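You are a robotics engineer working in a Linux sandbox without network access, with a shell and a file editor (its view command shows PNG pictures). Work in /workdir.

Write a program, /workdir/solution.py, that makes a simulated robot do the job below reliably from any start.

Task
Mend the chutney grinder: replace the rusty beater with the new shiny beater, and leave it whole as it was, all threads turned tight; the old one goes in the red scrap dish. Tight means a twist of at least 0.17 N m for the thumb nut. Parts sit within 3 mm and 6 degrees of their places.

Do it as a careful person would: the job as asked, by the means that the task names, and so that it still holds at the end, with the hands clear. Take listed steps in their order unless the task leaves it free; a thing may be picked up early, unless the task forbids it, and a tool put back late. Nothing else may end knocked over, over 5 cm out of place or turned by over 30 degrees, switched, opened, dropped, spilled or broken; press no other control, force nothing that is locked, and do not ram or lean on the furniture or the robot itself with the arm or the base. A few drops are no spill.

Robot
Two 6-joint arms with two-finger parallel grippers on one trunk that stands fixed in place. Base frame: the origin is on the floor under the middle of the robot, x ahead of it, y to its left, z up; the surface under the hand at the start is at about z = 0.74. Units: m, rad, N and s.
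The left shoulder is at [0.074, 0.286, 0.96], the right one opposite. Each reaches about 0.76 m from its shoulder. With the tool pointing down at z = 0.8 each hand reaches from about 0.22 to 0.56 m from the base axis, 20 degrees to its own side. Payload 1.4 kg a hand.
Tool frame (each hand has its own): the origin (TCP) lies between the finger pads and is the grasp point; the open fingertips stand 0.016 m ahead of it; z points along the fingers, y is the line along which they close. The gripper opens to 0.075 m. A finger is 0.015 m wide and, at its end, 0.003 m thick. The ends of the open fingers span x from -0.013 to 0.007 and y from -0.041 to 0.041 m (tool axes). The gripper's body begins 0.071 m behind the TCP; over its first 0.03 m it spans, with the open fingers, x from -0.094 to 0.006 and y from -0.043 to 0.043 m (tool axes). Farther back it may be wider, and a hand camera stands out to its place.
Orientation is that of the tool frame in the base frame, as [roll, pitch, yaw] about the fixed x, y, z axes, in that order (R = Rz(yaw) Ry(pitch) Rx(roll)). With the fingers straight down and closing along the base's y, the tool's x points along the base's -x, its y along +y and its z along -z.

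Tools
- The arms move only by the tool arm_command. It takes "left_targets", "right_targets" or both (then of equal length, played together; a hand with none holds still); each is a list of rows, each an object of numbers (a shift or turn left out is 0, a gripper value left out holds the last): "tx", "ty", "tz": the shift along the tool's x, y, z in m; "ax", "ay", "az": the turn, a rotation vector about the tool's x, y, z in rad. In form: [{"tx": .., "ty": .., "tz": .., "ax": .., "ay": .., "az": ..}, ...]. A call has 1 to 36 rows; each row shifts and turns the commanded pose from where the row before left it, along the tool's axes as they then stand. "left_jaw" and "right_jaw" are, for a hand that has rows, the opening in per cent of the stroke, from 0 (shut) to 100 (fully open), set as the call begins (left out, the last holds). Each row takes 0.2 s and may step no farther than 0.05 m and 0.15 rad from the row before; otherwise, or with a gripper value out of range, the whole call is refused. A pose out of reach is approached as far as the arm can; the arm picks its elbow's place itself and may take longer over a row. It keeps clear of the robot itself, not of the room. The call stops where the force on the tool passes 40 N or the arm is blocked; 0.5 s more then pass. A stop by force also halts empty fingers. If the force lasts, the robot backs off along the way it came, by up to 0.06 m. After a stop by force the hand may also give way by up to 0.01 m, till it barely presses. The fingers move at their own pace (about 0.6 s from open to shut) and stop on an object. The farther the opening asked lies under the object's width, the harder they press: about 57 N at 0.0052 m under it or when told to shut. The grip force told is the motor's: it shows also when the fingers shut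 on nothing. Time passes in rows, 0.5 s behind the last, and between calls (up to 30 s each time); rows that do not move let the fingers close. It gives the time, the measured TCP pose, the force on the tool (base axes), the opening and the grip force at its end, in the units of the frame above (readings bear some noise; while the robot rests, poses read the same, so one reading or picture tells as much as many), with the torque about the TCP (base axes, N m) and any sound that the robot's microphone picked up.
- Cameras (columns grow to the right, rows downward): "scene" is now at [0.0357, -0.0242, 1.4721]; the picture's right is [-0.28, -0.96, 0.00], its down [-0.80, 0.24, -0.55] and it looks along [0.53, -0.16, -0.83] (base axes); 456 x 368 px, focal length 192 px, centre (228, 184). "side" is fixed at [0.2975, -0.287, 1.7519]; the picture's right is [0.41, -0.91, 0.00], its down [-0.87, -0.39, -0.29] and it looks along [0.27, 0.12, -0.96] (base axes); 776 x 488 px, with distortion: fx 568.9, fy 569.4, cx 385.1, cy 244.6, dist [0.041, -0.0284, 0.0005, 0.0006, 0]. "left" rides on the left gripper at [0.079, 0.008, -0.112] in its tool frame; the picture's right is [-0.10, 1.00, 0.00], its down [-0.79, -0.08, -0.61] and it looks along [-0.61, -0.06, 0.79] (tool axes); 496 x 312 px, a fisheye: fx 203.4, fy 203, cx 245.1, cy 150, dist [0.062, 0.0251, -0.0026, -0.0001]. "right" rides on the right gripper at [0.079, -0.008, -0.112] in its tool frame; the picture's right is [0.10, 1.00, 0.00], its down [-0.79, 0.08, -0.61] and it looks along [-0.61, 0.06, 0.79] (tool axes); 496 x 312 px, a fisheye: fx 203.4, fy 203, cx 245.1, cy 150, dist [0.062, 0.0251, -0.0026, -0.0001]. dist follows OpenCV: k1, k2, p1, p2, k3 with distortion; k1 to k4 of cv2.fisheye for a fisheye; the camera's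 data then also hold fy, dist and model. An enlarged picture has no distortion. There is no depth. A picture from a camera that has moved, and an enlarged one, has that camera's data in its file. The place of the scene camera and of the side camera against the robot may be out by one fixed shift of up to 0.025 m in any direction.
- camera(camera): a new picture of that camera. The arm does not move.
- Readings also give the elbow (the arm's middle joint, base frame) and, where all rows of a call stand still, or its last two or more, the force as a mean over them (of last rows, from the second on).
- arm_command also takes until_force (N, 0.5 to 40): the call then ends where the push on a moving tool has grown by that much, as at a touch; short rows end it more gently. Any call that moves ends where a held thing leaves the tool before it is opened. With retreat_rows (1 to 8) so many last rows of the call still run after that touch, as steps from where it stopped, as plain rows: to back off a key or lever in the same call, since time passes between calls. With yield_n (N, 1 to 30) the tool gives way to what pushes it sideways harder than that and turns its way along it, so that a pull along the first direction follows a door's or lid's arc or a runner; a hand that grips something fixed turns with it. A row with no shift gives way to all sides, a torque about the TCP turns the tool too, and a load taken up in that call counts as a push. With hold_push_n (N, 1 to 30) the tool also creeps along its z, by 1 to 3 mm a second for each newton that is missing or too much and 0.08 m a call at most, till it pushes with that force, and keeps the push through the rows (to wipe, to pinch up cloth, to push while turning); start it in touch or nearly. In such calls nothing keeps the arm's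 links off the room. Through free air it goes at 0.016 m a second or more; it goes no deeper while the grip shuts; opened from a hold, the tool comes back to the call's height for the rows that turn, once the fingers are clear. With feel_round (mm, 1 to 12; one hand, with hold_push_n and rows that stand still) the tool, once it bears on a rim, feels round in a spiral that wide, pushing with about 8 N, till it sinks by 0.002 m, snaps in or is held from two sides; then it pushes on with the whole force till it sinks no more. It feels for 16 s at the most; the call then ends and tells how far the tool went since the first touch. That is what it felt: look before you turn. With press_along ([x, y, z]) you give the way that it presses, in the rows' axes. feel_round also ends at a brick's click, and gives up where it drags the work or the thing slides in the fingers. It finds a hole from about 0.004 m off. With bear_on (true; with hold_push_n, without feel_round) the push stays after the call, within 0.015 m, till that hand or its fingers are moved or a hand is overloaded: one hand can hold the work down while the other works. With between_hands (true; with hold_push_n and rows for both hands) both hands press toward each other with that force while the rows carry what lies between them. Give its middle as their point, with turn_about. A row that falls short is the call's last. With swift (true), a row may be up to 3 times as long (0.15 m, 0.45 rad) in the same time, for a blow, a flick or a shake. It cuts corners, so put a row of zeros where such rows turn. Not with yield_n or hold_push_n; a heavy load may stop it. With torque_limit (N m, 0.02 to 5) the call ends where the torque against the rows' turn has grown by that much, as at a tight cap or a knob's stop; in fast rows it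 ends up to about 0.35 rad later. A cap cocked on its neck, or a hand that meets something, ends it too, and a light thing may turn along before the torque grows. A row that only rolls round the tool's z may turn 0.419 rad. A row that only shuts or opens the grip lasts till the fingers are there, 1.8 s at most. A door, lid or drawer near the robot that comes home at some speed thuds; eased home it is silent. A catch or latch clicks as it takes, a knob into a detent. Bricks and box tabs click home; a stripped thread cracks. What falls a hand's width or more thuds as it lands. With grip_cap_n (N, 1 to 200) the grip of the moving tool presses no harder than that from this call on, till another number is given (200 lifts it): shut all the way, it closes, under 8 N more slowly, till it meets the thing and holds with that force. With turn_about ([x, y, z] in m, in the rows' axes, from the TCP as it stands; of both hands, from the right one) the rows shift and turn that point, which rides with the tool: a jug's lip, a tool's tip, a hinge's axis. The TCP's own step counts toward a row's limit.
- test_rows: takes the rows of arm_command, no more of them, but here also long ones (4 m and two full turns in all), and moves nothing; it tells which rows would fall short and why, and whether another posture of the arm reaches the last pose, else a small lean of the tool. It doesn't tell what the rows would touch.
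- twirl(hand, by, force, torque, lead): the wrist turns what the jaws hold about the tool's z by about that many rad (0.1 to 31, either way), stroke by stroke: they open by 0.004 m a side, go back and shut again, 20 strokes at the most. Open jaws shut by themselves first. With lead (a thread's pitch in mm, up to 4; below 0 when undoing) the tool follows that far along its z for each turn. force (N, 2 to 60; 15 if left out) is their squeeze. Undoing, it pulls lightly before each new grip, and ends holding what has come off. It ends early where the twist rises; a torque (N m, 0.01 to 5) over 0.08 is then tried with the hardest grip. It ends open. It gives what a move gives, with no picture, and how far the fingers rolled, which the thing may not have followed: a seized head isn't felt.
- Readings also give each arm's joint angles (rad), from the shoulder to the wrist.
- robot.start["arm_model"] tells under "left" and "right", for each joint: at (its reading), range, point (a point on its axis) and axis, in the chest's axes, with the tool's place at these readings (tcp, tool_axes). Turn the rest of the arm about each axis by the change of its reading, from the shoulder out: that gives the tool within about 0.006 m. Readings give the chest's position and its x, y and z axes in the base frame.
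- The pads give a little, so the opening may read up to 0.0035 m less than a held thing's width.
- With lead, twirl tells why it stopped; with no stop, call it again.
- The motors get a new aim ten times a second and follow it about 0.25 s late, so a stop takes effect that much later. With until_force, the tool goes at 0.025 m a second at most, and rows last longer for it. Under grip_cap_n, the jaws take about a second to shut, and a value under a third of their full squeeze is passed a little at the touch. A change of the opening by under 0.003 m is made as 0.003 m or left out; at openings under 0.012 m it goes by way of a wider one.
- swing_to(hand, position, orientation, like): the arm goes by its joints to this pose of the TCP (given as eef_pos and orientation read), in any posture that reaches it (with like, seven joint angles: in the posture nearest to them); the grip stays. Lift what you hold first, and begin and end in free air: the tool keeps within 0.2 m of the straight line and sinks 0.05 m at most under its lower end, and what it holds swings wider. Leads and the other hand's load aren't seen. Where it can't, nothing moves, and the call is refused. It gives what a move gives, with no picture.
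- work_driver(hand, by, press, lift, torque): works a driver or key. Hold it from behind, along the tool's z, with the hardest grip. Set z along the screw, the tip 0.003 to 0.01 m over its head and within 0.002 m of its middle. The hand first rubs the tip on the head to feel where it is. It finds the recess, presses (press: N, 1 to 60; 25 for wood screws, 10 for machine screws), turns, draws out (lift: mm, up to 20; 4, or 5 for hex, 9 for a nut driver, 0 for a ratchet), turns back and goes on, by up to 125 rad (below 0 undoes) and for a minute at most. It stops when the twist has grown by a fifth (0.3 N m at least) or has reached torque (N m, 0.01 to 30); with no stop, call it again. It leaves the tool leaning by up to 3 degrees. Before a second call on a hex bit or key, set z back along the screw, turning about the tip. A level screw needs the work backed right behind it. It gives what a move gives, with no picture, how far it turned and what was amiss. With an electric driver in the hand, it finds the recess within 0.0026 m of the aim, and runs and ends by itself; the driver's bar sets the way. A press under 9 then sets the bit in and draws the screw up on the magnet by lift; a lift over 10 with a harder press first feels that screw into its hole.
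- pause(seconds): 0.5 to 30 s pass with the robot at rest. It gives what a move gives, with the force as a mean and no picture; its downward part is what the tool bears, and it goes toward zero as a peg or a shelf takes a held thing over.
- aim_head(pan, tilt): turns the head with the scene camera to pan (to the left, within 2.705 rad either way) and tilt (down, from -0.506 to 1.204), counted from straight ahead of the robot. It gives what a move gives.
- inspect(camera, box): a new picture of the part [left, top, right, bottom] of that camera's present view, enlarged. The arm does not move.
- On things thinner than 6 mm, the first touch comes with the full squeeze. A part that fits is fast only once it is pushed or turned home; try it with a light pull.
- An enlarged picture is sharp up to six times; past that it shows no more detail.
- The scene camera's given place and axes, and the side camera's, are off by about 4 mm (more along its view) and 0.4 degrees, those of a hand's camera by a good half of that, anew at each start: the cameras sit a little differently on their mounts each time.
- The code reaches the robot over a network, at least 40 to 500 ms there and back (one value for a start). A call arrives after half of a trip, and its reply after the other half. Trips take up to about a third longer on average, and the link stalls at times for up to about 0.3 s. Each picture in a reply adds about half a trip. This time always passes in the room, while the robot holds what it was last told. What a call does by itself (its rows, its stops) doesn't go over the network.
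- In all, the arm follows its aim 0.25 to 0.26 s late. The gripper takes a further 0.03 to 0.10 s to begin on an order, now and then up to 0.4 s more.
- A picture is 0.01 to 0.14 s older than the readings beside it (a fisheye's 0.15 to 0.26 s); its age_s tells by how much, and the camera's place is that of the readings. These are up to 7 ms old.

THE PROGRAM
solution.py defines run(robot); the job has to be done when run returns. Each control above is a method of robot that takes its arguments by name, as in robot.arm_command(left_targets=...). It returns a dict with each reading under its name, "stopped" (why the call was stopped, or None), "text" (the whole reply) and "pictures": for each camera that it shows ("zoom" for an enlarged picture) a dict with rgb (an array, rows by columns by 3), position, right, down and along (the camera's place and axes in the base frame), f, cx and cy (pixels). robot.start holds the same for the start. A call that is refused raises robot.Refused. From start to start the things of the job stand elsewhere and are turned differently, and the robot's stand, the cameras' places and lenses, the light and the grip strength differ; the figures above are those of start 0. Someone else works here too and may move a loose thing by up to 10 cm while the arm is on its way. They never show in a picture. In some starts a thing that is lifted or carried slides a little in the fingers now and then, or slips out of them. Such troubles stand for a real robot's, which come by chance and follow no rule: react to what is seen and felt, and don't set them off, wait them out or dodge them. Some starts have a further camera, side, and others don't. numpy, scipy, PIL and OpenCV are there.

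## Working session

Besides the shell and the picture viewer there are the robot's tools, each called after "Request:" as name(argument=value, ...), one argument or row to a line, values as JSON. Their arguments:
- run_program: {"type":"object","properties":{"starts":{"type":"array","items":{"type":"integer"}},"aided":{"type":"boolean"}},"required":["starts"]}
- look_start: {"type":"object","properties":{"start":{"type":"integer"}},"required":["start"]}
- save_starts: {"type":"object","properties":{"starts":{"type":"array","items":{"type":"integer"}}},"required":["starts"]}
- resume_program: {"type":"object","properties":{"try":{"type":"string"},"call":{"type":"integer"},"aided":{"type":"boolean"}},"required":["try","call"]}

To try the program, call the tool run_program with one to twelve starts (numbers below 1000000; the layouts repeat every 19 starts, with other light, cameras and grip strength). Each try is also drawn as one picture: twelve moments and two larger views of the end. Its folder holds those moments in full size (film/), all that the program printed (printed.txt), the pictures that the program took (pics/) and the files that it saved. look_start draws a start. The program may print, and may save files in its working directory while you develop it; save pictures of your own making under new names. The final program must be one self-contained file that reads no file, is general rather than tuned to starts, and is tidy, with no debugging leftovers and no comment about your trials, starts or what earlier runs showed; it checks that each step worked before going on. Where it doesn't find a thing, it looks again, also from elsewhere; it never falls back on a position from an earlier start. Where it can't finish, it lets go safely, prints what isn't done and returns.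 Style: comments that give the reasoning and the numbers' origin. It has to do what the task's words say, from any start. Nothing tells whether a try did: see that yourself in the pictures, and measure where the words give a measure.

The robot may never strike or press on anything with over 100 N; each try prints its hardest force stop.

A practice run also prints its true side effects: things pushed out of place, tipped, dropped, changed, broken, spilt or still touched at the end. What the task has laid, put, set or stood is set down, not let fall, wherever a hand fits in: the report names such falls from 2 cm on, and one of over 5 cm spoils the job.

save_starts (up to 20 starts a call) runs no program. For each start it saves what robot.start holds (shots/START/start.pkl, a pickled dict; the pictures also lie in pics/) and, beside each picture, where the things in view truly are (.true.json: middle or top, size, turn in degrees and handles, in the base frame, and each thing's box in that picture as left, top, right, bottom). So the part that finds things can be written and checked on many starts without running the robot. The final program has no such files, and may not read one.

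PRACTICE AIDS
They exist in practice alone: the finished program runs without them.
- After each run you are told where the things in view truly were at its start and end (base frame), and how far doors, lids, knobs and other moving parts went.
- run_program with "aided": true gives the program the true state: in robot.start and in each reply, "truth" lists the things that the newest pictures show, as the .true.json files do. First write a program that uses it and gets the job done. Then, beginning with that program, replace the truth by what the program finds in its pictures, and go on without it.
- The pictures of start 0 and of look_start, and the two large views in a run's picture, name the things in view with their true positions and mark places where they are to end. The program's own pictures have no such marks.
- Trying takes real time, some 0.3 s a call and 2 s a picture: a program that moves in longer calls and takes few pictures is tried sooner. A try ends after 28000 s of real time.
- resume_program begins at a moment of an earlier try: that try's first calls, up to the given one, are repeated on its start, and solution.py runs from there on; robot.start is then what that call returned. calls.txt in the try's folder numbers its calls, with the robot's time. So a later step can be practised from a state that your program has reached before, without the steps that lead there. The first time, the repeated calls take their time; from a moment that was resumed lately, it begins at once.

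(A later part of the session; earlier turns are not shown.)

```bash
cd /workdir && cat src/p6_bench.py
```

```text
# ---------------------------------------------------------------- the bench

def circle(radius, count):
    return np.array([radius * heading(a) for a in np.arange(count) * 2 * np.pi / count])


def posts_at(points, radius, height):
    return [(x, y, radius, height) for x, y, _ in points]


class Thing:
    """A thing's edges, its bulk as upright posts (x, y, radius, height), and where it was last known."""

    def __init__(self, name, shape, posts):
        self.name, self.at, self.lost, self.in_jar = name, None, False, False
        self.reshape(shape, posts)

    def reshape(self, shape, posts):
        self.shape, self.posts = shape, np.array(posts, float)
        self.radius = (np.hypot(self.posts[:, 0], self.posts[:, 1]) + self.posts[:, 2]).max()
        self.height = self.posts[:, 3].max()

    @property
    def middle(self):
        return self.at.p + self.at.R[:, 2] * self.height / 2

    def placed_posts(self):
        if self.lost:       # it may be anywhere round there
            return np.array([[*self.at.p[:2], self.radius + 0.1, self.at.p[2] + self.height]])
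        feet = self.at.p + self.posts[:, :2] @ rot_z(self.at.yaw)[:, :2].T
        return np.c_[feet[:, :2], self.posts[:, 2], feet[:, 2] + self.posts[:, 3]]


class Part(Thing):
    """A thing that gets picked up. The jaws read `width` on it, with the fingertips `grip` over its foot.

    Deep in the jar the hand must `lean`, or its fingers' flare meets the rim.
    """

    def __init__(self, name, shape, posts, width, grip, lean=0.0, on_stud=None):
        super().__init__(name, shape, posts)
        self.width, self.grip, self.lean = width, grip, lean
        self.loose_shape, self.stud_shape = shape, on_stud or shape
        self.outline = np.r_[shape.points[::4], circle(posts[0][2], 12)]

    def put(self, p, R, in_jar=False):
        self.at, self.in_jar = Sighting(p, R), in_jar
        self.shape = self.stud_shape if in_jar else self.loose_shape

    def holds(self, azimuth):
        """Ways to take hold: a cost, the point between the fingertips, the hand's yaw, the width there."""
        return [(0.0, self.at.p + self.grip * UP, azimuth + roll, self.width) for roll in np.arange(-8, 9) * 0.2]


class Lid(Part):
    def holds(self, azimuth):
        return [(0.0, self.at.p + self.grip * UP, self.at.yaw + flip, self.width) for flip in (0, np.pi)]


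class Beater(Part):
    def __init__(self, name):
        blades = [(r * x, r * y, 0) for r in (0.014, 0.022, 0.030) for x, y, _ in circle(1, 4)]
        super().__init__(name, BEATER, [(0, 0, 0.009, BEATER_HEIGHT)] + posts_at(blades, 0.005, 0.0095),
                         0.0169, 0.011, 0.38, BEATER_ON_STUD)

    def holds(self, azimuth):
        """Over the low blades the fingers get 3.5 mm more of the hub. A blade is for a hub out of reach."""
        p, yaw = self.at.p, self.at.yaw
        holds = [(0.0, p + 0.0075 * UP, yaw + side * np.pi / 2, self.width) for side in (1, -1)]
        holds += [(0.25, *hold[1:]) for hold in super().holds(azimuth)]
        for quarter in range(4):
            point = p - 0.026 * heading(yaw + quarter * np.pi / 2) + (0.0015, 0.004)[quarter % 2] * UP
            holds += [(0.6 + 0.2 * abs(off), point, yaw + quarter * np.pi / 2 + off, 0.0075) for off in np.arange(-3, 4) * 0.2]
        return holds


HANDLE_POSTS = [(r, 0, 0.015, 0.115) for r in (0.072, 0.087, 0.102)]
CLOSED_JAR_POSTS = [(0, 0, 0.070, 0.02), (0, 0, 0.063, 0.116), (0, 0, 0.02, 0.144)] + HANDLE_POSTS
OPEN_JAR_POSTS = [(0, 0, 0.070, 0.02)] + posts_at(circle(0.0565, 60), 0.003, 0.111) + HANDLE_POSTS


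class Bench:
    """The things of the job, as far as they have been found."""

    def __init__(self):
        self.jar = Thing("jar", CLOSED_JAR, CLOSED_JAR_POSTS)
        self.tray = Thing("tray", TRAY, posts_at(TRAY.points[::2], 0.005, 0.016))
        self.dish = Thing("scrap dish", DISH, posts_at(DISH.points[::2], 0.004, 0.022))
        self.stud = Thing("stud", STUD, [(0, 0, 0.01, STUD_HEIGHT)])
        self.stud.in_jar = True
        self.lid = Lid("lid", LID, [(0, 0, 0.056, 0.012), (0, 0, 0.063, 0.012), (0.081, 0, 0.018, 0.012), (0, 0, 0.02, 0.04)],
                       0.0133, 0.0235, 0.0, LID_ON_JAR)
        self.nut = Part("thumb nut", NUT, [(0, 0, 0.012, NUT_HEIGHT)], 0.0228, 0.003)
        self.collar = Part("collar", COLLAR, [(0, 0, 0.01, COLLAR_HEIGHT)], 0.0186, 0.0015, 0.3, COLLAR_ON_STUD)
        self.old, self.new = Beater("rusty beater"), Beater("shiny beater")
        self.parts = [self.lid, self.nut, self.collar, self.old, self.new]
        self.holder = None          # the other hand, as a Thing, while it holds the jar's handle
        self.limit = -np.inf        # the hands keep left of this y: the bench ends at the tray's far side

    def centre_jar_on(self, p):
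        """The held jar gives way by some millimetres as it is worked on; all that is in it tells by how much."""
        for thing in [self.jar, self.stud] + [part for part in self.parts if part.in_jar]:
            thing.at.p[:2] = p[:2]

    def lies_in(self, vessel, p, margin=0.005):
        """Whether a point is that far inside the rim of the tray or the dish."""
        half = np.abs(vessel.shape.points[:, :2]).max(0) - margin
        return bool(vessel.at) and np.all(np.abs((p - vessel.at.p) @ vessel.at.R)[:2] < half)

    def level(self, p):
        """The height of what a thing lying at p rests on."""
        return TABLE_Z + FLOOR * (self.lies_in(self.tray, p) or self.lies_in(self.dish, p))

    def lying_besides(self, thing):
        """The other parts that are known to lie loose somewhere."""
        return [part for part in self.parts if part.at and part is not thing and not part.in_jar]

    def posts(self, ignoring=()):
        things = [self.jar, self.tray, self.dish, self.holder] + self.lying_besides(None)
        things += [self.lid] * (self.lid.in_jar and self.jar.shape is OPEN_JAR)
        return np.concatenate([np.array([[0, 0, 0, 0.0]])] + [
            thing.placed_posts() for thing in things if thing and thing.at and thing not in ignoring])


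def room_between(points, posts):
    """The least distance from points to posts (negative inside one)."""
    aside = np.hypot(points[:, :1] - posts[:, 0], points[:, 1:2] - posts[:, 1]) - posts[:, 2]
    above = points[:, 2:] - posts[:, 3]
    return float(np.where((aside > 0) & (above > 0), np.hypot(aside, above), np.maximum(aside, above)).min())


def finger_points(opening):
    depth = np.linspace(0, 0.07, 11)
    outer = opening / 2 + np.clip(0.52 * depth - 0.0035, 0.003 + 0.2 * depth, 0.027)
    return np.concatenate([np.c_[x + 0 * depth, s * outer, 0.0145 - depth]
                           for s in (1, -1) for x in (0.006, -0.55 * depth, -0.005 - 1.1 * depth)])


def body_points(opening):
    """The gripper's rail, its motor with the wrist, and the camera on its stalk, in the tool's axes."""
    half = max(0.043, opening / 2 + 0.027)
    rail = [(x, y, z) for x in (-0.094, -0.06, -0.027, 0.006) for y in np.linspace(-half, half, 5) for z in (-0.058, -0.095)]
    motor = [point + (-0.044, 0, z) for point in circle(0.045, 8) for z in (-0.13, -0.17, -0.21)]
    camera = [(0.079 + x, y, -0.112 + z) for x in (-0.04, -0.011, 0.008) for y in (-0.02, 0.02) for z in (-0.01, 0.008)]
    return np.array(rail + motor + camera)


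def grasp_pose(point, yaw, lean):
    """The tool pose with the fingertips' lowest corner level with the point and the pads centred over it."""
    R = down(yaw, lean)
    return at_height(point - R @ (0.007 * lean, 0, 0.0145), point[2] - R[2] @ (0.006, 0, 0.0145)), R


def locate(thing, views, around, within, spread, taken=()):
    """Sightings of an upright thing with its foot near a point but not on one that is taken, the best first."""
    shape, step = thing.shape, 0.7 * thing.shape.spacing
    sheet = Sheet(around - thing.radius - within, around + thing.radius + within, step)
    found = []

    def best_with(starts, reach):
        found.extend(refine(shape, views, start, spread, reach) for start in starts)
        found.sort(key=lambda sighting: -sighting.evidence)
        return found[0]

    guesses = search(shape, views, sheet, around[2], count=40)
    guesses.sort(key=lambda guess: any(flat_distance(guess.p, p) < 0.012 for p in taken))
    best = best_with(guesses[:3], 3 * step)
    # Rings that lie close together can be taken for each other, which puts the thing a little aside,
    # too near or too far. They also outweigh the edges that tell its turn. So all that is tried again.
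    for _ in range(3):
        before = best
        if len(shape.yaws) > 1:
            best = best_with([Sighting(best.p, rot_z(best_yaw(shape, views, best.p)))], step)
        ray = best.p + np.median(shape.points[:, 2]) * UP - views[0].p
        level = best.p + ray / ray[2] * (around[2] - best.p[2])
        shifts = [rise * ray / ray[2] for rise in (-1.5 * spread[2], 0, 1.5 * spread[2])]
        shifts += list(circle(3 * step, 6)) if len(views) == 1 else []
        best = best_with([Sighting(level + shift, rot_z(best.yaw)) for shift in shifts], 1.5 * step)
        if flat_distance(best.p, before.p) < step:
            break
    return found


def measure_hold(shape, view, guess):
    """A held part can slide between the pads: along them, and round the line that they close on."""
    p, R = view.tool
    found = refine(shape, [view], guess, [0.0015] * 3 + [0.03, 0.03, 0.1], 0.003)
    pads, slid = p + R @ (0, 0, 0.012), []
    for x, z, pitch in product((-0.005, 0, 0.005), (0, 0.005), (-0.25, 0, 0.25)):
        tip = turn(pitch * R[:, 1])
        start = Sighting(pads + tip @ (guess.p - pads) + R @ (x, 0, z), tip @ guess.R)
        slid.append(refine(shape, [view], start, [0.003] * 3 + [0.1] * 3, 0.003))
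    slid = strongest(slid)
    slid = strongest([slid, refine(shape, [view], slid, [0.003] * 3 + [0.1] * 3, 0.002)])
    return slid if slid.evidence > 1.05 * found.evidence + 2 else found


# ---------------------------------------------------------------- a hand at the bench

class Slipped(Failed):
    """What the hand held has left it."""

    def __init__(self, part):
        super().__init__(f"the {part.name} slipped out of the fingers")
        self.part = part


Plan = namedtuple("Plan", "cost p R detail")

# The least fit that counts as a sighting: clean edges give 0.6 to 0.9, clutter gives about 0.3. A part
# known to be on the stud may do with less, as the jar's wall hides and shades some of it.
SURE, LIKELY = 0.45, 0.35


class Hand(Arm):
    """An arm that knows what stands on the bench and what it holds."""

    def __init__(self, robot, hand, bench):
        super().__init__(robot, hand)
        self.bench, self.held, self.parked = bench, None, np.array([0.27, 0.31 * self.side, 1.0])
        self.hold, self.hold_width = None, 0.0      # the held part's pose in the tool's axes; the jaws' reading

    def _send(self, rows, jaw=None, **options):
        done = super()._send(rows, jaw, **options)
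        if self.held and self.width < 0.5 * self.hold_width:
            part, p = self.held, self.held_at().p
            self.held = None
            part.put(at_height(p, self.bench.level(p)), np.eye(3))
            raise Slipped(part)
        return done

    def held_at(self, pose=None):
        p, R = pose or self.pose()
        return Sighting(p + R @ self.hold.p, R @ self.hold.R)

    def pose_for(self, p, R):
        """The tool pose that brings the held part to this pose."""
        R = R @ self.hold.R.T
        return p - R @ self.hold.p, R

    def covers(self):
        solids = super().covers()
        for solid in self.held.loose_shape.solids if self.held else ():
            normals = solid[:, :3] @ self.hold.R.T
            solids.append(np.c_[normals, solid[:, 3] + normals @ self.hold.p + 0.001])
        return solids

    # ------------------------------------------------------------ finding room

    def clearance(self, poses, opening, ignoring=(), touching=False):
        """The least distance between the hand, with what it holds, and all else, over these poses.

        `touching` allows the fingers and what they hold down onto the bench.
        """
        posts, body = self.bench.posts([self.held, *ignoring]), body_points(opening)
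        outline = np.r_[body, finger_points(opening)]
        if self.held:
            outline = np.r_[outline, self.hold.p + self.held.outline @ self.hold.R.T]
        least = np.inf
        for p, R in poses:
            points = p + outline @ R.T
            least = min(least, room_between(points, posts), points[:, 1].min() - self.bench.limit,
                        points[:len(body) if touching else None, 2].min() - TABLE_Z)
        return least

    def best_of(self, plans, opening, ignoring=()):
        """The plan with most room less its cost, or None. 0.3 rad for each joint and 12 mm all round is ample."""
        best, best_worth = None, -np.inf
        plans = [plan._replace(cost=plan.cost + 0.03 * np.linalg.norm(turn_of(self.R.T @ plan.R))) for plan in plans]
        for plan in sorted(plans, key=lambda plan: plan.cost):
            room = min(self.margin(plan.p, plan.R) / 0.3, 1)
            if room > 0 and room - plan.cost > best_worth:
                room = min(room, (self.clearance([(plan.p, plan.R)], opening, ignoring, True) - 0.001) / 0.012)
                if room > 0 and room - plan.cost > best_worth:
                    best, best_worth = plan, room - plan.cost
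            if 1 - plan.cost <= best_worth:
                break
        return best

    def drawn_in(self, p, R, margin):
        """The pose, moved toward the shoulder as far as it takes to leave the joints this margin."""
        for pull in np.arange(0, 0.1, 0.002):
            nearer = p - pull * heading(self.azimuth(p))
            if self.margin(nearer, R) > margin - 1e-6:
                return nearer, R
        return p, R

    def above(self, p, R, rise):
        return self.drawn_in(p + rise * UP, R, min(0.1, self.margin(p, R)))

    def way_to(self, p, R, opening):
        """Up, across and down, no higher than it takes to pass everything by 2 cm."""
        start, ways = (self.p, self.R), []
        if flat_distance(self.p, p) < 0.01 and np.linalg.norm(turn_of(self.R.T @ R)) < 0.1:
            return self.line(start, (p, R))
        for z in np.arange(min(self.p[2], p[2]), 1.05, 0.015):
            first, last = self.above(*start, max(z - self.p[2], 0)), self.above(p, R, max(z - p[2], 0))
            margin = min(0.1, self.margin(*first), self.margin(*last))
            across = [self.drawn_in(*pose, margin) for pose in self.line(first, last, 0.03, 0.13)]
            if min(self.margin(*pose) for pose in across) > -0.02:
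                room = self.clearance([first] + across, opening)
                ways.append((room, self.line(start, first) + [first] + across + [last] + self.line(last, (p, R))))
                if room > 0.02:
                    break
        most = max([room for room, _ in ways], default=0)
        if most < 0.001:
            raise Failed(f"the {self.hand} hand has no clear way to {np.round(p, 2)}")
        return next(way for room, way in ways if room > min(most, 0.02) - 0.002)

    def travel(self, p, R, opening=None):
        for _ in range(3):
            self.unsure = True
            if self.follow(self.way_to(p, R, max(self.width, opening or 0)), rest=1, jaw=opening):
                return
        raise Failed(f"the {self.hand} arm is blocked on its way to {np.round(p, 2)}")

    def rise(self, height, step=0.02, **options):
        return self.move(*self.above(self.p, self.R, height), step=step, **options)

    def park(self):
        if np.linalg.norm(self.p - self.parked) > 0.02:
            self.travel(self.parked, down(0.0))

    # ------------------------------------------------------------ looking at things

    def sight(self, thing, within=0.015, around=None):
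        """Looks whether the thing is about where it is thought to be; if so, notes where exactly."""
        around = thing.at.p if around is None else around
        view = self.look(around + thing.height / 2 * UP, thing.radius + within)
        # A large thing shows its distance well; a small one is better placed by what it lies on.
        spread = [0.004, 0.004, 0.003 if thing.radius > 0.05 else 0.0015, 0.004, 0.004, 0.1]
        # The two beaters look alike, and their hubs like the collar.
        taken = [part.at.p for part in self.bench.lying_besides(thing) if part is not self.held and thing.radius < 0.05]
        sightings = locate(thing, [view], around, within, spread, taken)
        found = sightings[0]
        if thing.radius > 0.05 and not thing.lost and flat_distance(found.p, thing.at.p) < 0.02:
            # Few of its edges tell the turn, so a thing that hasn't moved has turned only if that shows clearly.
            kept = refine(thing.shape, [view], Sighting(found.p, rot_z(thing.at.yaw)), spread, 0.006)
            if abs(wrap(found.yaw - kept.yaw)) > 0.3 and kept.evidence > 0.9 * found.evidence:
                dbg("NOTE kept yaw", kept.evidence, found.evidence, kept.yaw, found.yaw)  # DEV
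                found = kept
        log_sighting(self, thing, view, [found] + sightings[1:])  # DEV
        if found.fit < (LIKELY if thing.in_jar and not thing.lost else SURE):
            return False
        thing.at, thing.lost = found, False
        if thing.in_jar:
            self.bench.centre_jar_on(thing.at.p)
        return True

    def still_there(self, thing):
        """Whether a large thing's edges, as far as they show from here, are where they were."""
        view = self.look()
        found = refine(thing.shape, [view], thing.at, [0.003] * 3 + [0.004, 0.004, 0.02], 0.005)
        log_sighting(self, thing, view, [found])  # DEV
        return found.fit > SURE and flat_distance(found.p, thing.at.p) < 0.008

    def overlook(self, target, radius, bearing=0.0):
        """Goes where the camera has a near, steep and open view of a patch, from the bearing if it can."""
        patch, place = target + np.r_[circle(radius, 12), circle(radius / 2, 6)], self.errors.camera_in_tool()[0]
        plans = []
        for roll, lean, distance, ray in product((0, 0.6, -0.6, 1.2, -1.2), (0, 0.25, 0.5, 0.75), (0.2, 0.26, 0.33),
                                                 ((-0.15, 0, 1), (-0.4, 0, 1), (-0.4, 0.55, 1), (-0.4, -0.55, 1))):
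            R = down(self.azimuth(target) + roll, lean)
            ray = R @ ray / np.linalg.norm(ray)
            p = target - distance * ray - R @ place
            if p[2] > TABLE_Z + 0.08 and self.margin(p, R) > 0.05:
                lens = self.lens_at(p, R)
                hidden = 1 - lens.shows(patch, lens.project(patch)).mean()
                plans.append(Plan(hidden + distance / ray[2] ** 2 + 0.2 * abs(roll - bearing), p, R, None))
        plan = self.best_of(plans, self.width)
        if plan:
            self.travel(plan.p, plan.R)
        return plan is not None

    def view(self, thing, within=0.03):
        """Like sight(), but first goes where all of the thing shows."""
        return self.overlook(thing.middle, thing.radius + 0.01) and self.sight(thing, within)

    def find(self, thing):
        """Looks where the thing was last known, then searches the bench outward from there."""
        last = thing.at.p
        patches = [last + (x, y, 0) for x, y in product(np.arange(-6, 7) * 0.1, repeat=2)]
        patches = [p for p in patches if 0.25 < p[0] < 0.85 and self.bench.limit < p[1] < 0.25]
        patches.sort(key=lambda p: flat_distance(p, last))
        if thing.in_jar:
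            if any(self.overlook(thing.middle, thing.radius, bearing) and self.sight(thing) for bearing in (0, -0.6, 0.6)):
                return
            raise Failed(f"the {thing.name} is not in its place")
        thing.lost = True
        if self.view(thing):
            return
        for patches, bearing in ((patches[:9], 0.0), (patches[:9], -1.2), (patches[9:], 0.0)):
            for p in patches:
                p = at_height(p, self.bench.level(p) if isinstance(thing, Part) else TABLE_Z)
                if self.overlook(p + thing.height / 2 * UP, thing.radius + 0.05, bearing):
                    if self.sight(thing, 0.06, p) and self.view(thing):
                        return
                    thing.lost = True
        raise Failed(f"the {thing.name} is nowhere to be seen")

    def check_hold(self):
        """Measures how the held part sits in the fingers, for it may have slid. False if it doesn't show."""
        part, guess = self.held, self.held_at()
        view = self.look(guess.p + guess.R[:, 2] * part.height / 2, part.radius + 0.012)
        view.covers = gripper_solids(self.width)
        found = measure_hold(part.loose_shape, view, guess)
        log_sighting(self, part, view, [found], guess)  # DEV
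        if found.fit > SURE:
            p, R = view.tool
            self.hold = Sighting((found.p - p) @ R, R.T @ found.R)
        return found.fit > SURE

    # ------------------------------------------------------------ taking hold and letting go

    def plan_grasp(self, part, leans, yaws=None, dearest=np.inf):
        azimuth = self.azimuth(part.at.p)
        plans = [Plan(cost + 0.3 * abs(lean - leans[0]), *grasp_pose(point, yaw, lean), (point, width))
                 for cost, point, yaw, width in part.holds(azimuth) for lean in leans
                 if cost <= dearest and (yaws is None or abs(wrap(yaw - np.mean(yaws))) <= np.ptp(yaws) / 2)]
        return self.best_of(plans, part.width + 0.016, [part])

    def grasp(self, part, planner):
        """Shuts the fingers on the part, having seen it from just above. False if planner() has no way to."""
        opening = part.width + 0.016
        for _ in range(8):
            plan = planner()
            if plan is None:
                return False
            self.travel(*self.above(plan.p, plan.R, 0.04), opening)
            if not self.sight(part):
                self.find(part)
                continue
            first, plan = plan, planner()
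            if plan is None or flat_distance(plan.p, first.p) > 0.008 or np.linalg.norm(turn_of(plan.R.T @ first.R)) > 0.25:
                continue        # it lies elsewhere than was thought: look again from over the new place
            self.move(*self.above(plan.p, plan.R, 0.015))
            if self.move(plan.p, plan.R, step=0.006, rest=1):
                self.settle(0.0008, tries=3)
                point, width = plan.detail
                if abs(self.grip(0) - width) < 0.002:
                    p, R = self.pose()
                    centred = part.at.p - R[:, 1] * ((point - p) @ R[:, 1])      # the jaws centre what they close on
                    self.held, self.hold_width = part, self.width
                    self.hold = Sighting((centred - p) @ R, R.T @ part.at.R)
                    return True
                self.grip(opening)
            self.rise(0.04)
        raise Failed(f"the fingers get no proper hold of the {part.name}")

    def let_go(self, in_jar=False):
        part, at = self.held, self.held_at()
        self.held = None
        part.put(at.p if in_jar else at_height(at.p, self.bench.level(at.p)), rot_z(at.yaw), in_jar)
        self.grip(self.hold_width + 0.016)

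    def set_down(self, planner, onto):
        """Lowers the held part onto the place that planner() gives in the tray or dish, lets go and draws back."""
        def hover():
            plan = planner()
            if plan is None:
                raise Failed(f"there is no way to set the {self.held.name} down")
            self.travel(*self.above(plan.p, plan.R, 0.025))
            return plan

        for tries in range(4):
            plan, before = hover(), self.held_at()
            self.check_hold()
            if tries == 0 and not self.still_there(onto):
                self.find(onto)
                continue
            after = self.held_at()
            if np.linalg.norm(after.p - before.p) > 0.002 or np.linalg.norm(turn_of(after.R @ before.R.T)) > 0.06:
                plan = hover()
            self.settle(0.0015, tries=2, upright=False)
            self.move(plan.p - 0.001 * UP, plan.R, step=0.006, rest=1)
            if self.pose()[0][2] < plan.p[2] + 0.005:
                self.let_go()
                self.rise(0.04)
                return
            self.rise(0.04)     # something lies under it, so a part has been moved
            for part in self.bench.lying_besides(self.held):
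                self.find(part)
        raise Failed(f"the {self.held.name} doesn't come down on the {onto.name}")
```

```bash
cd /workdir && cat src/head.txt src/p3_arm.py src/p7_moves.py src/p9_run.py
```

```text
"""Mends the chutney grinder: the rusty beater comes out, the shiny one goes in.

Inside the jar a stud carries the beater, a collar and a thumb nut, all under a snap-on lid.

1. Each hand photographs the bench from a dozen poses. That shows how far the true hand is from
   the motors' readings, and where the jar, the tray, the scrap dish and the shiny beater are.
2. The jar is slid to where both arms reach it, and the left hand holds it by the handle.
3. The right hand lays lid, nut and collar on the tray, puts the rusty beater in the dish, and
   builds the grinder up again round the shiny one.
4. The jar is slid back to where it stood.

Things are found by fitting their known edges to the hand cameras' pictures. Each is looked at
again from just above before it is taken, and again in the fingers before it is set anywhere.
Units are metres, radians and newtons; p is a place and R a matrix of axes, both in the base frame.
"""
# ---------------------------------------------------------------- moving an arm

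STILL = {"tx": 0.0}


def read_pose(reply, hand):
    return (np.array(reply[hand + "_eef_pos"], float),
            Rotation.from_euler("xyz", reply[hand + "_orientation"]).as_matrix())


def between(a, b, share):
    return a[0] + share * (b[0] - a[0]), a[1] @ turn(share * turn_of(a[1].T @ b[1]))


def pieces(a, b, step, angle):
    return int(max(1, np.ceil(np.linalg.norm(b[0] - a[0]) / step),
                   np.ceil(np.linalg.norm(turn_of(a[1].T @ b[1])) / angle)))


def rows_between(a, b):
    """Rows for arm_command from pose a to pose b, inside its limits of 0.05 m and 0.15 rad a row."""
    n = pieces(a, b, 0.048, 0.145)
    rows = []
    for i in range(n):
        (p0, R0), (p1, R1) = between(a, b, i / n), between(a, b, (i + 1) / n)
        values = np.r_[R0.T @ (p1 - p0), turn_of(R0.T @ R1)]
        rows.append(dict(zip(("tx", "ty", "tz", "ax", "ay", "az"), map(float, values))))
    return rows


class Arm:
    """One arm, driven in true coordinates. p and R are its aim; pose() tells where it has got to."""

    def __init__(self, robot, hand):
        self.robot, self.hand, self.side = robot, hand, SIDE[hand]
        self.reply, self.steady = robot.start, True
        self.lens = View(robot.start["pictures"][hand])
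        self.errors = ArmErrors(hand, read_pose(robot.start, hand), self.lens)
        self.aim_here()

    # ------------------------------------------------------------ readings

    def pose(self):
        raw = read_pose(self.reply, self.hand)
        q = inverse(self.hand, *raw)
        if q is None:       # only noise can put a reading beyond the stretched arm
            q = self.joint_angles()
        return self.errors.tool(q)

    def joint_angles(self):
        """As read; the third of the seven is not a joint of this arm."""
        return np.array(self.reply[self.hand + "_joint angles"])[[0, 1, 3, 4, 5, 6]]

    def aim_here(self):
        """After a stop the hand's aim is where it stands; the robot is told so before the next move."""
        self.p, self.R = self.pose()
        self.unsure = True

    @property
    def width(self):
        return self.reply[self.hand + "_width"]

    @property
    def force(self):
        return np.array(self.reply.get(self.hand + "_mean force", self.reply[self.hand + "_ft_force"]))

    @property
    def torque(self):
        return np.array(self.reply[self.hand + "_torque"])

    def margin(self, p, R):
        """How far the nearest joint stays from its stop at this pose (rad); negative if out of reach."""
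        q = self.errors.joints_for(np.asarray(p, float), R)
        if q is None:
            return -1.0
        # The stops hold for the readings and for the true angles alike. The elbow is straight at
        # 0.24 rad; under 0.5 rad the arm wanders by centimetres and friction reads as a large force.
        both = np.array([q, q + self.errors.x[:6]])
        return float(min((both - JOINT_LOW).min(), (JOINT_HIGH - both).min(), both[:, 2].min() - 0.5))

    @property
    def heard(self):
        return " ".join(line for line in self.reply["text"].splitlines() if line.startswith("heard"))

    def azimuth(self, p):
        base = shoulder(self.hand)
        return np.arctan2(p[1] - base[1], p[0] - base[0])

    # ------------------------------------------------------------ motion

    def _send(self, rows, jaw=None, **options):
        if jaw is not None:
            options[self.hand + "_jaw"] = float(np.clip(jaw / 0.075 * 100, 0, 100))
        self.steady = rows[-1] is STILL
        for first in range(0, len(rows), 36):
            self.reply = self.robot.arm_command(**{self.hand + "_targets": rows[first:first + 36]}, **options)
            log_call(self, rows[first:first + 36], options)  # DEV
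            if self.reply["stopped"] or "out of reach" in self.reply["text"]:
                self.aim_here()
                return False
        return True

    def _rows_through(self, joint_path):
        rows = []
        for q in joint_path:
            p, R = forward(self.hand, q)
            command = (p + self.trim, R)
            rows += rows_between(self.command, command)
            self.command = command
        return rows

    def _joints(self, p, R):
        q = self.errors.joints_for(p, R)
        if q is None or min((q - JOINT_LOW).min(), (JOINT_HIGH - q).min()) < -0.01:
            raise Failed(f"the {self.hand} hand can't reach {np.round(p, 3)}")
        return np.clip(q, JOINT_LOW + 0.002, JOINT_HIGH - 0.002)

    def line(self, start, goal, step=0.025, angle=0.12):
        """Poses along the straight way; the last joint's roll is spread evenly and never passes its stop."""
        joints = [self.errors.joints_for(*pose) for pose in (start, goal)]
        rolls = np.array([(self.joint_angles() if q is None else q)[5] * self.side for q in joints])
        bare = [(p, R @ rot_z(roll)) for (p, R), roll in zip((start, goal), rolls)]
        n = max(pieces(start, goal, step, angle), int(abs(rolls[1] - rolls[0]) / 0.14))
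        poses = [between(*bare, share) + (share,) for share in np.arange(1, n + 1) / n]
        return [(p, R @ rot_z(-np.interp(share, (0, 1), rolls))) for p, R, share in poses]

    def follow(self, poses, wait=0, rest=0, **options):
        """Moves the aim through the poses, between still rows; False if the call was stopped on the way."""
        if self.unsure:
            self.reset()
        if flat_distance(self.p, poses[-1][0]) > 0.01:
            self.trim = np.zeros(3)
        path = [self._joints(*pose) for pose in poses]
        self.p, self.R = poses[-1]
        return self._send([STILL] * wait + self._rows_through(path) + [STILL] * rest, **options)

    def move(self, p=None, R=None, step=0.025, angle=0.12, **options):
        goal = (self.p if p is None else np.array(p, float), self.R if R is None else R)
        return self.follow(self.line((self.p, self.R), goal, step, angle), **options)

    def swing(self, p, R, rest=0, **options):
        """Move by the joints, for free air: unlike a straight line, it can't run into a joint's stop."""
        if self.unsure:
            self.reset()
        p = np.array(p, float)
        a, b = inverse(self.hand, *self.command), self._joints(p, R)
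        if a is None:
            a = self.joint_angles()
        n = max(pieces((self.p, self.R), (p, R), 0.03, 0.13), int(np.abs(b - a).max() / 0.13) + 1)
        self.p, self.R, self.trim = p, R, np.zeros(3)
        return self._send(self._rows_through([a + (b - a) * (i + 1) / n for i in range(n)]) + [STILL] * rest,
                          **options)

    def reset(self):
        """Gives the robot the aim afresh, as a pose: rows only add to an aim that it keeps to itself."""
        q = self.errors.joints_for(self.p, self.R)
        self.command = forward(self.hand, np.clip(self.joint_angles() if q is None else q, JOINT_LOW, JOINT_HIGH))
        self.trim, self.unsure = np.zeros(3), False
        try:
            self.reply = self.robot.swing_to(
                hand=self.hand, position=self.command[0].tolist(), like=self.reply[self.hand + "_joint angles"],
                orientation=Rotation.from_matrix(self.command[1]).as_euler("xyz").tolist())
        except self.robot.Refused:
            dbg("   refused")  # DEV
            self.command = read_pose(self.reply, self.hand)
        log_call(self, [1], {"swing": 1})  # DEV

    def settle(self, within=0.0006, tries=4, upright=True):
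        """Friction leaves the hand up to 3 mm off its aim; in free air, nudges it the rest of the way."""
        for _ in range(tries):
            miss = (self.p - self.pose()[0]) * [1, 1, upright]
            if np.linalg.norm(miss) < within:
                return
            self.trim = np.clip(self.trim + 0.75 * miss, -0.005, 0.005)
            if not self.move(rest=1):
                return

    def grip(self, opening, **options):
        self._send([STILL] * 3, jaw=opening, **options)
        return self.width

    # ------------------------------------------------------------ looking

    def covers(self):
        """The solids, in the tool's axes, that hide part of the camera's view."""
        return gripper_solids(self.width)

    def lens_at(self, p, R):
        """The camera as it would stand at this tool pose."""
        place, axes = self.errors.camera_in_tool()
        self.lens.p, self.lens.R, self.lens.tool, self.lens.covers = p + R @ place, R @ axes, (p, R), self.covers()
        return self.lens

    def look(self, at=None, radius=0.0):
        """A picture from the hand's camera: the whole view, or enlarged round a point."""
        if not self.steady:     # the picture is 0.2 s older than its pose, and the arm trails by 0.25 s
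            self._send([STILL])
        if at is None:
            reply = self.robot.camera(camera=self.hand)
        else:
            lens = self.lens_at(*self.pose())
            # A box under 84 px would be enlarged more than the six times that are sharp.
            half = np.clip(radius * lens.f[0] / np.linalg.norm(at - lens.p), 42, 150)
            middle = np.clip(lens.project(at), half, lens.size - half)
            box = [int(v) for v in np.r_[middle - half, middle + half]]
            reply = self.robot.inspect(camera=self.hand, box=box)
        view = self.errors.place(View(reply["pictures"][self.hand if at is None else "zoom"]))
        view.covers = self.covers()
        log_view(self, view, reply.get("truth"))  # DEV
        return view

    # Poses for fitting the arm's errors: distance and bearing (toward the robot's middle) from the
    # arm's base, height, and the hand's yaw (from that bearing), lean and sideways tilt. Between them
    # they turn every joint well; all keep 0.06 m over the jar's lid and look at the table.
    SURVEY = [(0.24, 0.05, 0.99, 0.0, 0.0, 0.0), (0.40, 0.05, 0.97, -0.5, 0.35, 0.0),
              (0.44, 0.15, 0.96, 0.5, 0.3, -0.3), (0.38, 0.10, 0.96, 1.4, 0.0, -0.2),
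              (0.22, 0.30, 0.96, 0.9, -0.2, 0.0), (0.25, 0.70, 0.97, 0.1, 0.0, 0.35),
              (0.38, 0.75, 0.96, 0.4, 0.15, 0.0), (0.42, 0.60, 0.96, -0.5, 0.3, 0.3),
              (0.38, 0.65, 0.96, -1.5, 0.0, 0.2), (0.24, 0.75, 0.96, -1.1, -0.25, 0.0),
              (0.30, 0.40, 1.02, -0.4, 0.3, -0.35), (0.33, 0.35, 0.96, 0.0, 0.0, 0.0)]

    def survey(self, farther):
        """Pictures of the table from all the survey poses, with the camera raised by `farther` (rad)."""
        views = []
        for distance, bearing, z, yaw, lean, tilt in self.SURVEY:
            bearing *= -self.side
            p = at_height(shoulder(self.hand) + distance * heading(bearing), z + 0.1 * farther)
            R = down(bearing - self.side * yaw, lean + farther) @ rot_x(self.side * tilt)
            if self.margin(p, R) > 0 and self.swing(p, R, rest=2):
                views.append(self.look())
        return views


# ---------------------------------------------------------------- sliding the jar by the lid's fin

class FinGrip(namedtuple("FinGrip", "hand flip lean")):
    def pose(self, centre, yaw):
        # The fin stands from 0.122 to 0.144 m over the bench.
        return grasp_pose(at_height(centre, TABLE_Z + 0.1275), yaw + self.flip, self.lean)

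    def margin(self, centre, yaw, rise=0.0):
        p, R = self.pose(centre, yaw)
        return self.hand.margin(p + rise * UP, R)


def plan_slide(hands, start, goal):
    """The first of as few slides as the joints allow from pose to pose (centre, yaw): grip, centre, yaw.

    The jar keeps to the straight line; how far it has turned at each change of grip is searched on a grid.
    """
    grips = [FinGrip(*how) for how in product(hands, (0, np.pi), (0.0, 0.25, -0.25, 0.5, -0.5, 0.75, -0.75))]
    nodes = np.array(list(product(range(7), range(13))))
    poses = [(start[0] + (goal[0] - start[0]) * i / 6, start[1] + (goal[1] - start[1]) * j / 12) for i, j in nodes]
    held = np.array([[grip.margin(*pose) for pose in poses] for grip in grips])
    clear = np.array([[grip.margin(*pose, rise=0.025) for pose in poses] for grip in grips])
    line = np.rint(nodes[:, None, None] + (nodes[None, :, None] - nodes[:, None, None])
                   * np.linspace(0, 1, 13)[:, None]).astype(int) @ [13, 1]
    room = np.minimum(held[:, line].min(-1), np.minimum(clear[:, :, None], clear[:, None, :]))
    # More than 0.2 rad of room gains nothing; beyond that an upright hand is surest.
    room = np.minimum(room, 0.2) - np.array([0.3 * grip.lean ** 2 for grip in grips])[:, None, None]
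    choice, room = room.argmax(0), room.max(0)
    best, first, ways = room[0], np.arange(len(nodes)), []
    for changes in range(3):
        if best[-1] > 0:        # a change of grip has to gain 0.03 rad where room is short
            ways.append((min(best[-1], 0.12) - 0.03 * changes, first[-1]))
        through = np.minimum(best[:, None], room)
        best, first = through.max(0), first[through.argmax(0)]
    if not ways:
        raise Failed("the jar stands where no hand can take hold of it")
    node = max(ways)[1]
    return (grips[choice[0, node]], *poses[node])


def run(robot):
    job = Job(robot)
    steps = job.steps()
    for done, (_, step) in enumerate(steps):
        try:
            job.attempt(step)
        except (Failed, robot.Refused, np.linalg.LinAlgError) as trouble:
            job.let_go_safely()
            print(f"Stopped because {trouble}. Not done: {'; '.join(what for what, _ in steps[done:])}.")
            return
    print("The grinder has its new beater and is shut again; the rusty beater lies in the scrap dish.")
```

```bash
cd /workdir && grep -h "NOTE undo" runs/046_*/out.txt | head -40; grep "NOTE kept yaw" runs/046_*/out.txt | head -20; cat dev/hooks.py; cat dev/e22.py; cat dev/final.sh dev/b.sh; ls runs/046_start47 | head -40
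```

```text
runs/046_start47/out.txt:NOTE kept yaw 215.2691788285077 208.367280760741 -0.37207888432623043 2.829965098812238


def undo_test(job, label):
    hand, bench = job.right, job.bench
    last, first = job.free_yaws
    job.grasp_nut(last + 0.3); hand.held = None
    hand.move(*job.nut_pose(last), jaw=bench.nut.width + 0.014, wait=2)
    fr = []
    for k in range(1, 5):
        hand.move(*job.nut_pose(last + 0.05 * k), rest=3); fr.append(hand.torque[2])
    job.regrip_nut(last + 0.2, look=False); tq = []
    for k in range(1, 25):
        hand.move(*job.nut_pose(last + 0.2 + 0.025 * k), rest=2); tq.append(hand.torque[2])
    dbg('NOTE undo', label, 'friction', np.round(fr, 2), 'torque', np.round(tq, 2))


def before_step(job, i):
    if i == 5:
        undo_test(job, 'factory'); job.right.let_go(in_jar=True); job.right.rise(0.04)
    if i == 12:
        undo_test(job, 'mine'); job.tighten_nut()


def before_step(job, i):
    if i != 12: return
    hand, bench, lid, jar = job.right, job.bench, job.bench.lid, job.bench.jar
    robot = hand.robot
    job.look_at_handle()
    job.take_to_fit(lid)
    seat0, R = bench.stud.at.p.copy(), rot_z(jar.at.yaw)
    side, tab = R[:, 1], R[:, 0]
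    seat = seat0.copy()

    def tilted(tilt, short, up, lat=0.0):
        edge, tip = seat + 0.056 * side, turn(np.cross(UP, side) * tilt)
        return hand.pose_for(edge + tip @ (seat - edge) - short * side + lat * tab + up * UP, tip @ R)

    def tell(label, left=False):
        T = {t['name']: t for t in robot.camera(camera='right').get('truth', [])}
        L, J = T.get('chutney jar lid'), T.get('chutney jar')
        h = hand.held_at()
        y = np.radians(J['yaw']); jf = np.array(J['centre']) - 0.023 * heading(y)
        foot = np.array(L['centre']) - h.R @ (0.017, 0, 0.02)
        dbg('X', label, 'lid-jar(side,tab)', ((foot - jf) @ np.c_[side, tab] * 1e3).round(1), 'lid z %.1f' % ((L['centre'][2] - 0.864) * 1e3), 'tilt', L['tilt'], 'yaw', L['yaw'], '| jar', J['centre'], J['yaw'], J['tilt'])
        if left:
            job.left.look(at_height(seat, 0.85), 0.075)

    def trial(name, height=0.001, ds=0.0, dt=0.0, over=0.004, verbose=False, wiggle=0.0, check=False, T0=0.12, S0=0.006):
        seat[:] = seat0 + ds * side + dt * tab
        seat[2] = jar.at.p[2] + LID_SEAT + height
        hand.travel(*tilted(T0, S0, 0.025))
        if check: hand.check_hold()
        hand.move(*tilted(T0, S0, 0.02))
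        hand.settle(0.001)
        hand.move(*tilted(T0, S0, 0.003), step=0.005)
        if verbose: tell('down', True)
        hand.move(*tilted(T0, -over, 0.003), step=0.003, rest=2)
        if verbose: tell('slid', True)
        if verbose:
            hand.follow([tilted(tilt, -over, 0.0006 + 0.02 * tilt) for tilt in np.linspace(0.11, 0.06, 6)], rest=2)
            tell('half', True)
            hand.follow([tilted(tilt, -over, 0.0006 + 0.02 * tilt) for tilt in np.linspace(0.05, 0.0, 6)], rest=2)
            tell('level', True)
        else:
            hand.follow([tilted(T0 * u, -over, 0.0006 + 0.0024 * u) for u in np.linspace(0.93, 0, 14)], rest=2)
        z = lambda: (hand.held_at().p[2] - jar.at.p[2] - LID_SEAT) * 1e3
        out = ['%.1f/%.0f' % (z(), hand.force[2])]
        hand.move(*tilted(0, -over / 2, -0.002 - height), step=0.002, rest=2)
        out.append('%.1f/%.0f' % (z(), hand.force[2])); stuck = z() > 3.0
        if stuck: tell('pressed', verbose)
        if stuck:
            hand.move(*tilted(0, -over / 2, -0.007 - height), step=0.002, rest=2)
            T = hand.torque
            out.append('%.1f/%.0f r%s' % (z(), hand.force[2], (np.array([-T[1], T[0], 0]) / max(hand.force[2], 3) * 1e3 @ np.c_[side, tab]).round()))
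        dbg('RESULT', T0, S0, 'h%.0f ds%.0f dt%.0f over%.0f' % (height * 1e3, ds * 1e3, dt * 1e3, over * 1e3), 'STUCK' if stuck else 'in', out, hand.heard)
        hand.move(*tilted(0, 0, 0.025), step=0.005)
        return stuck

    for height, over, T0, S0 in ((-0.001, 0.003, 0.25, 0.007), (-0.002, 0.004, 0.35, 0.008)):
        for k, (ds, dt) in enumerate(((0, -3), (0, 4.5), (3, 0), (-3, 0), (2, -2), (-2, -2), (-2, 3), (0, -1.5), (0, 0), (3, -4))):
            trial('a', height=height, over=over, ds=ds * 1e-3, dt=dt * 1e-3, check=k % 2 == 0, T0=T0, S0=S0)
    for ds, dt in ((0, 0), (0, -2), (2, -2), (-2, -2)):
        trial('a', height=0.001, over=0.003, ds=ds * 1e-3, dt=dt * 1e-3, check=True, T0=0.25, S0=0.007)
    raise Failed('end of experiment')
#!/bin/bash
cd /workdir; cat src/head.txt src/p[0-9]*.py | grep -v '# DEV$' | python3 -c "import sys;sys.stdout.write(sys.stdin.read().rstrip()+'\n')" > solution.py
python3 -m pyflakes solution.py; python3 -c "import ast;ast.parse(open('/workdir/solution.py').read())"; wc solution.py; grep -n "dbg\|log_\|DEV" solution.py
#!/bin/bash
cd /workdir; cat src/p[0-9]*.py dev/devlib.py dev/devrun.py "$@" > solution.py; cp solution.py dev/lib.py; python3 -m pyflakes solution.py 2>/dev/null | grep -v "imported but" ; python3 -c "import ast;ast.parse(open('/workdir/solution.py').read())"
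calls.txt
cmds.pkl
film
film.png
out.txt
pics
printed.txt
solution.py
state_01.pkl
state_02.pkl
state_03.pkl
state_04.pkl
state_05.pkl
state_06.pkl
state_07.pkl
state_08.pkl
state_09.pkl
state_10.pkl
state_11.pkl
state_12.pkl
views
```

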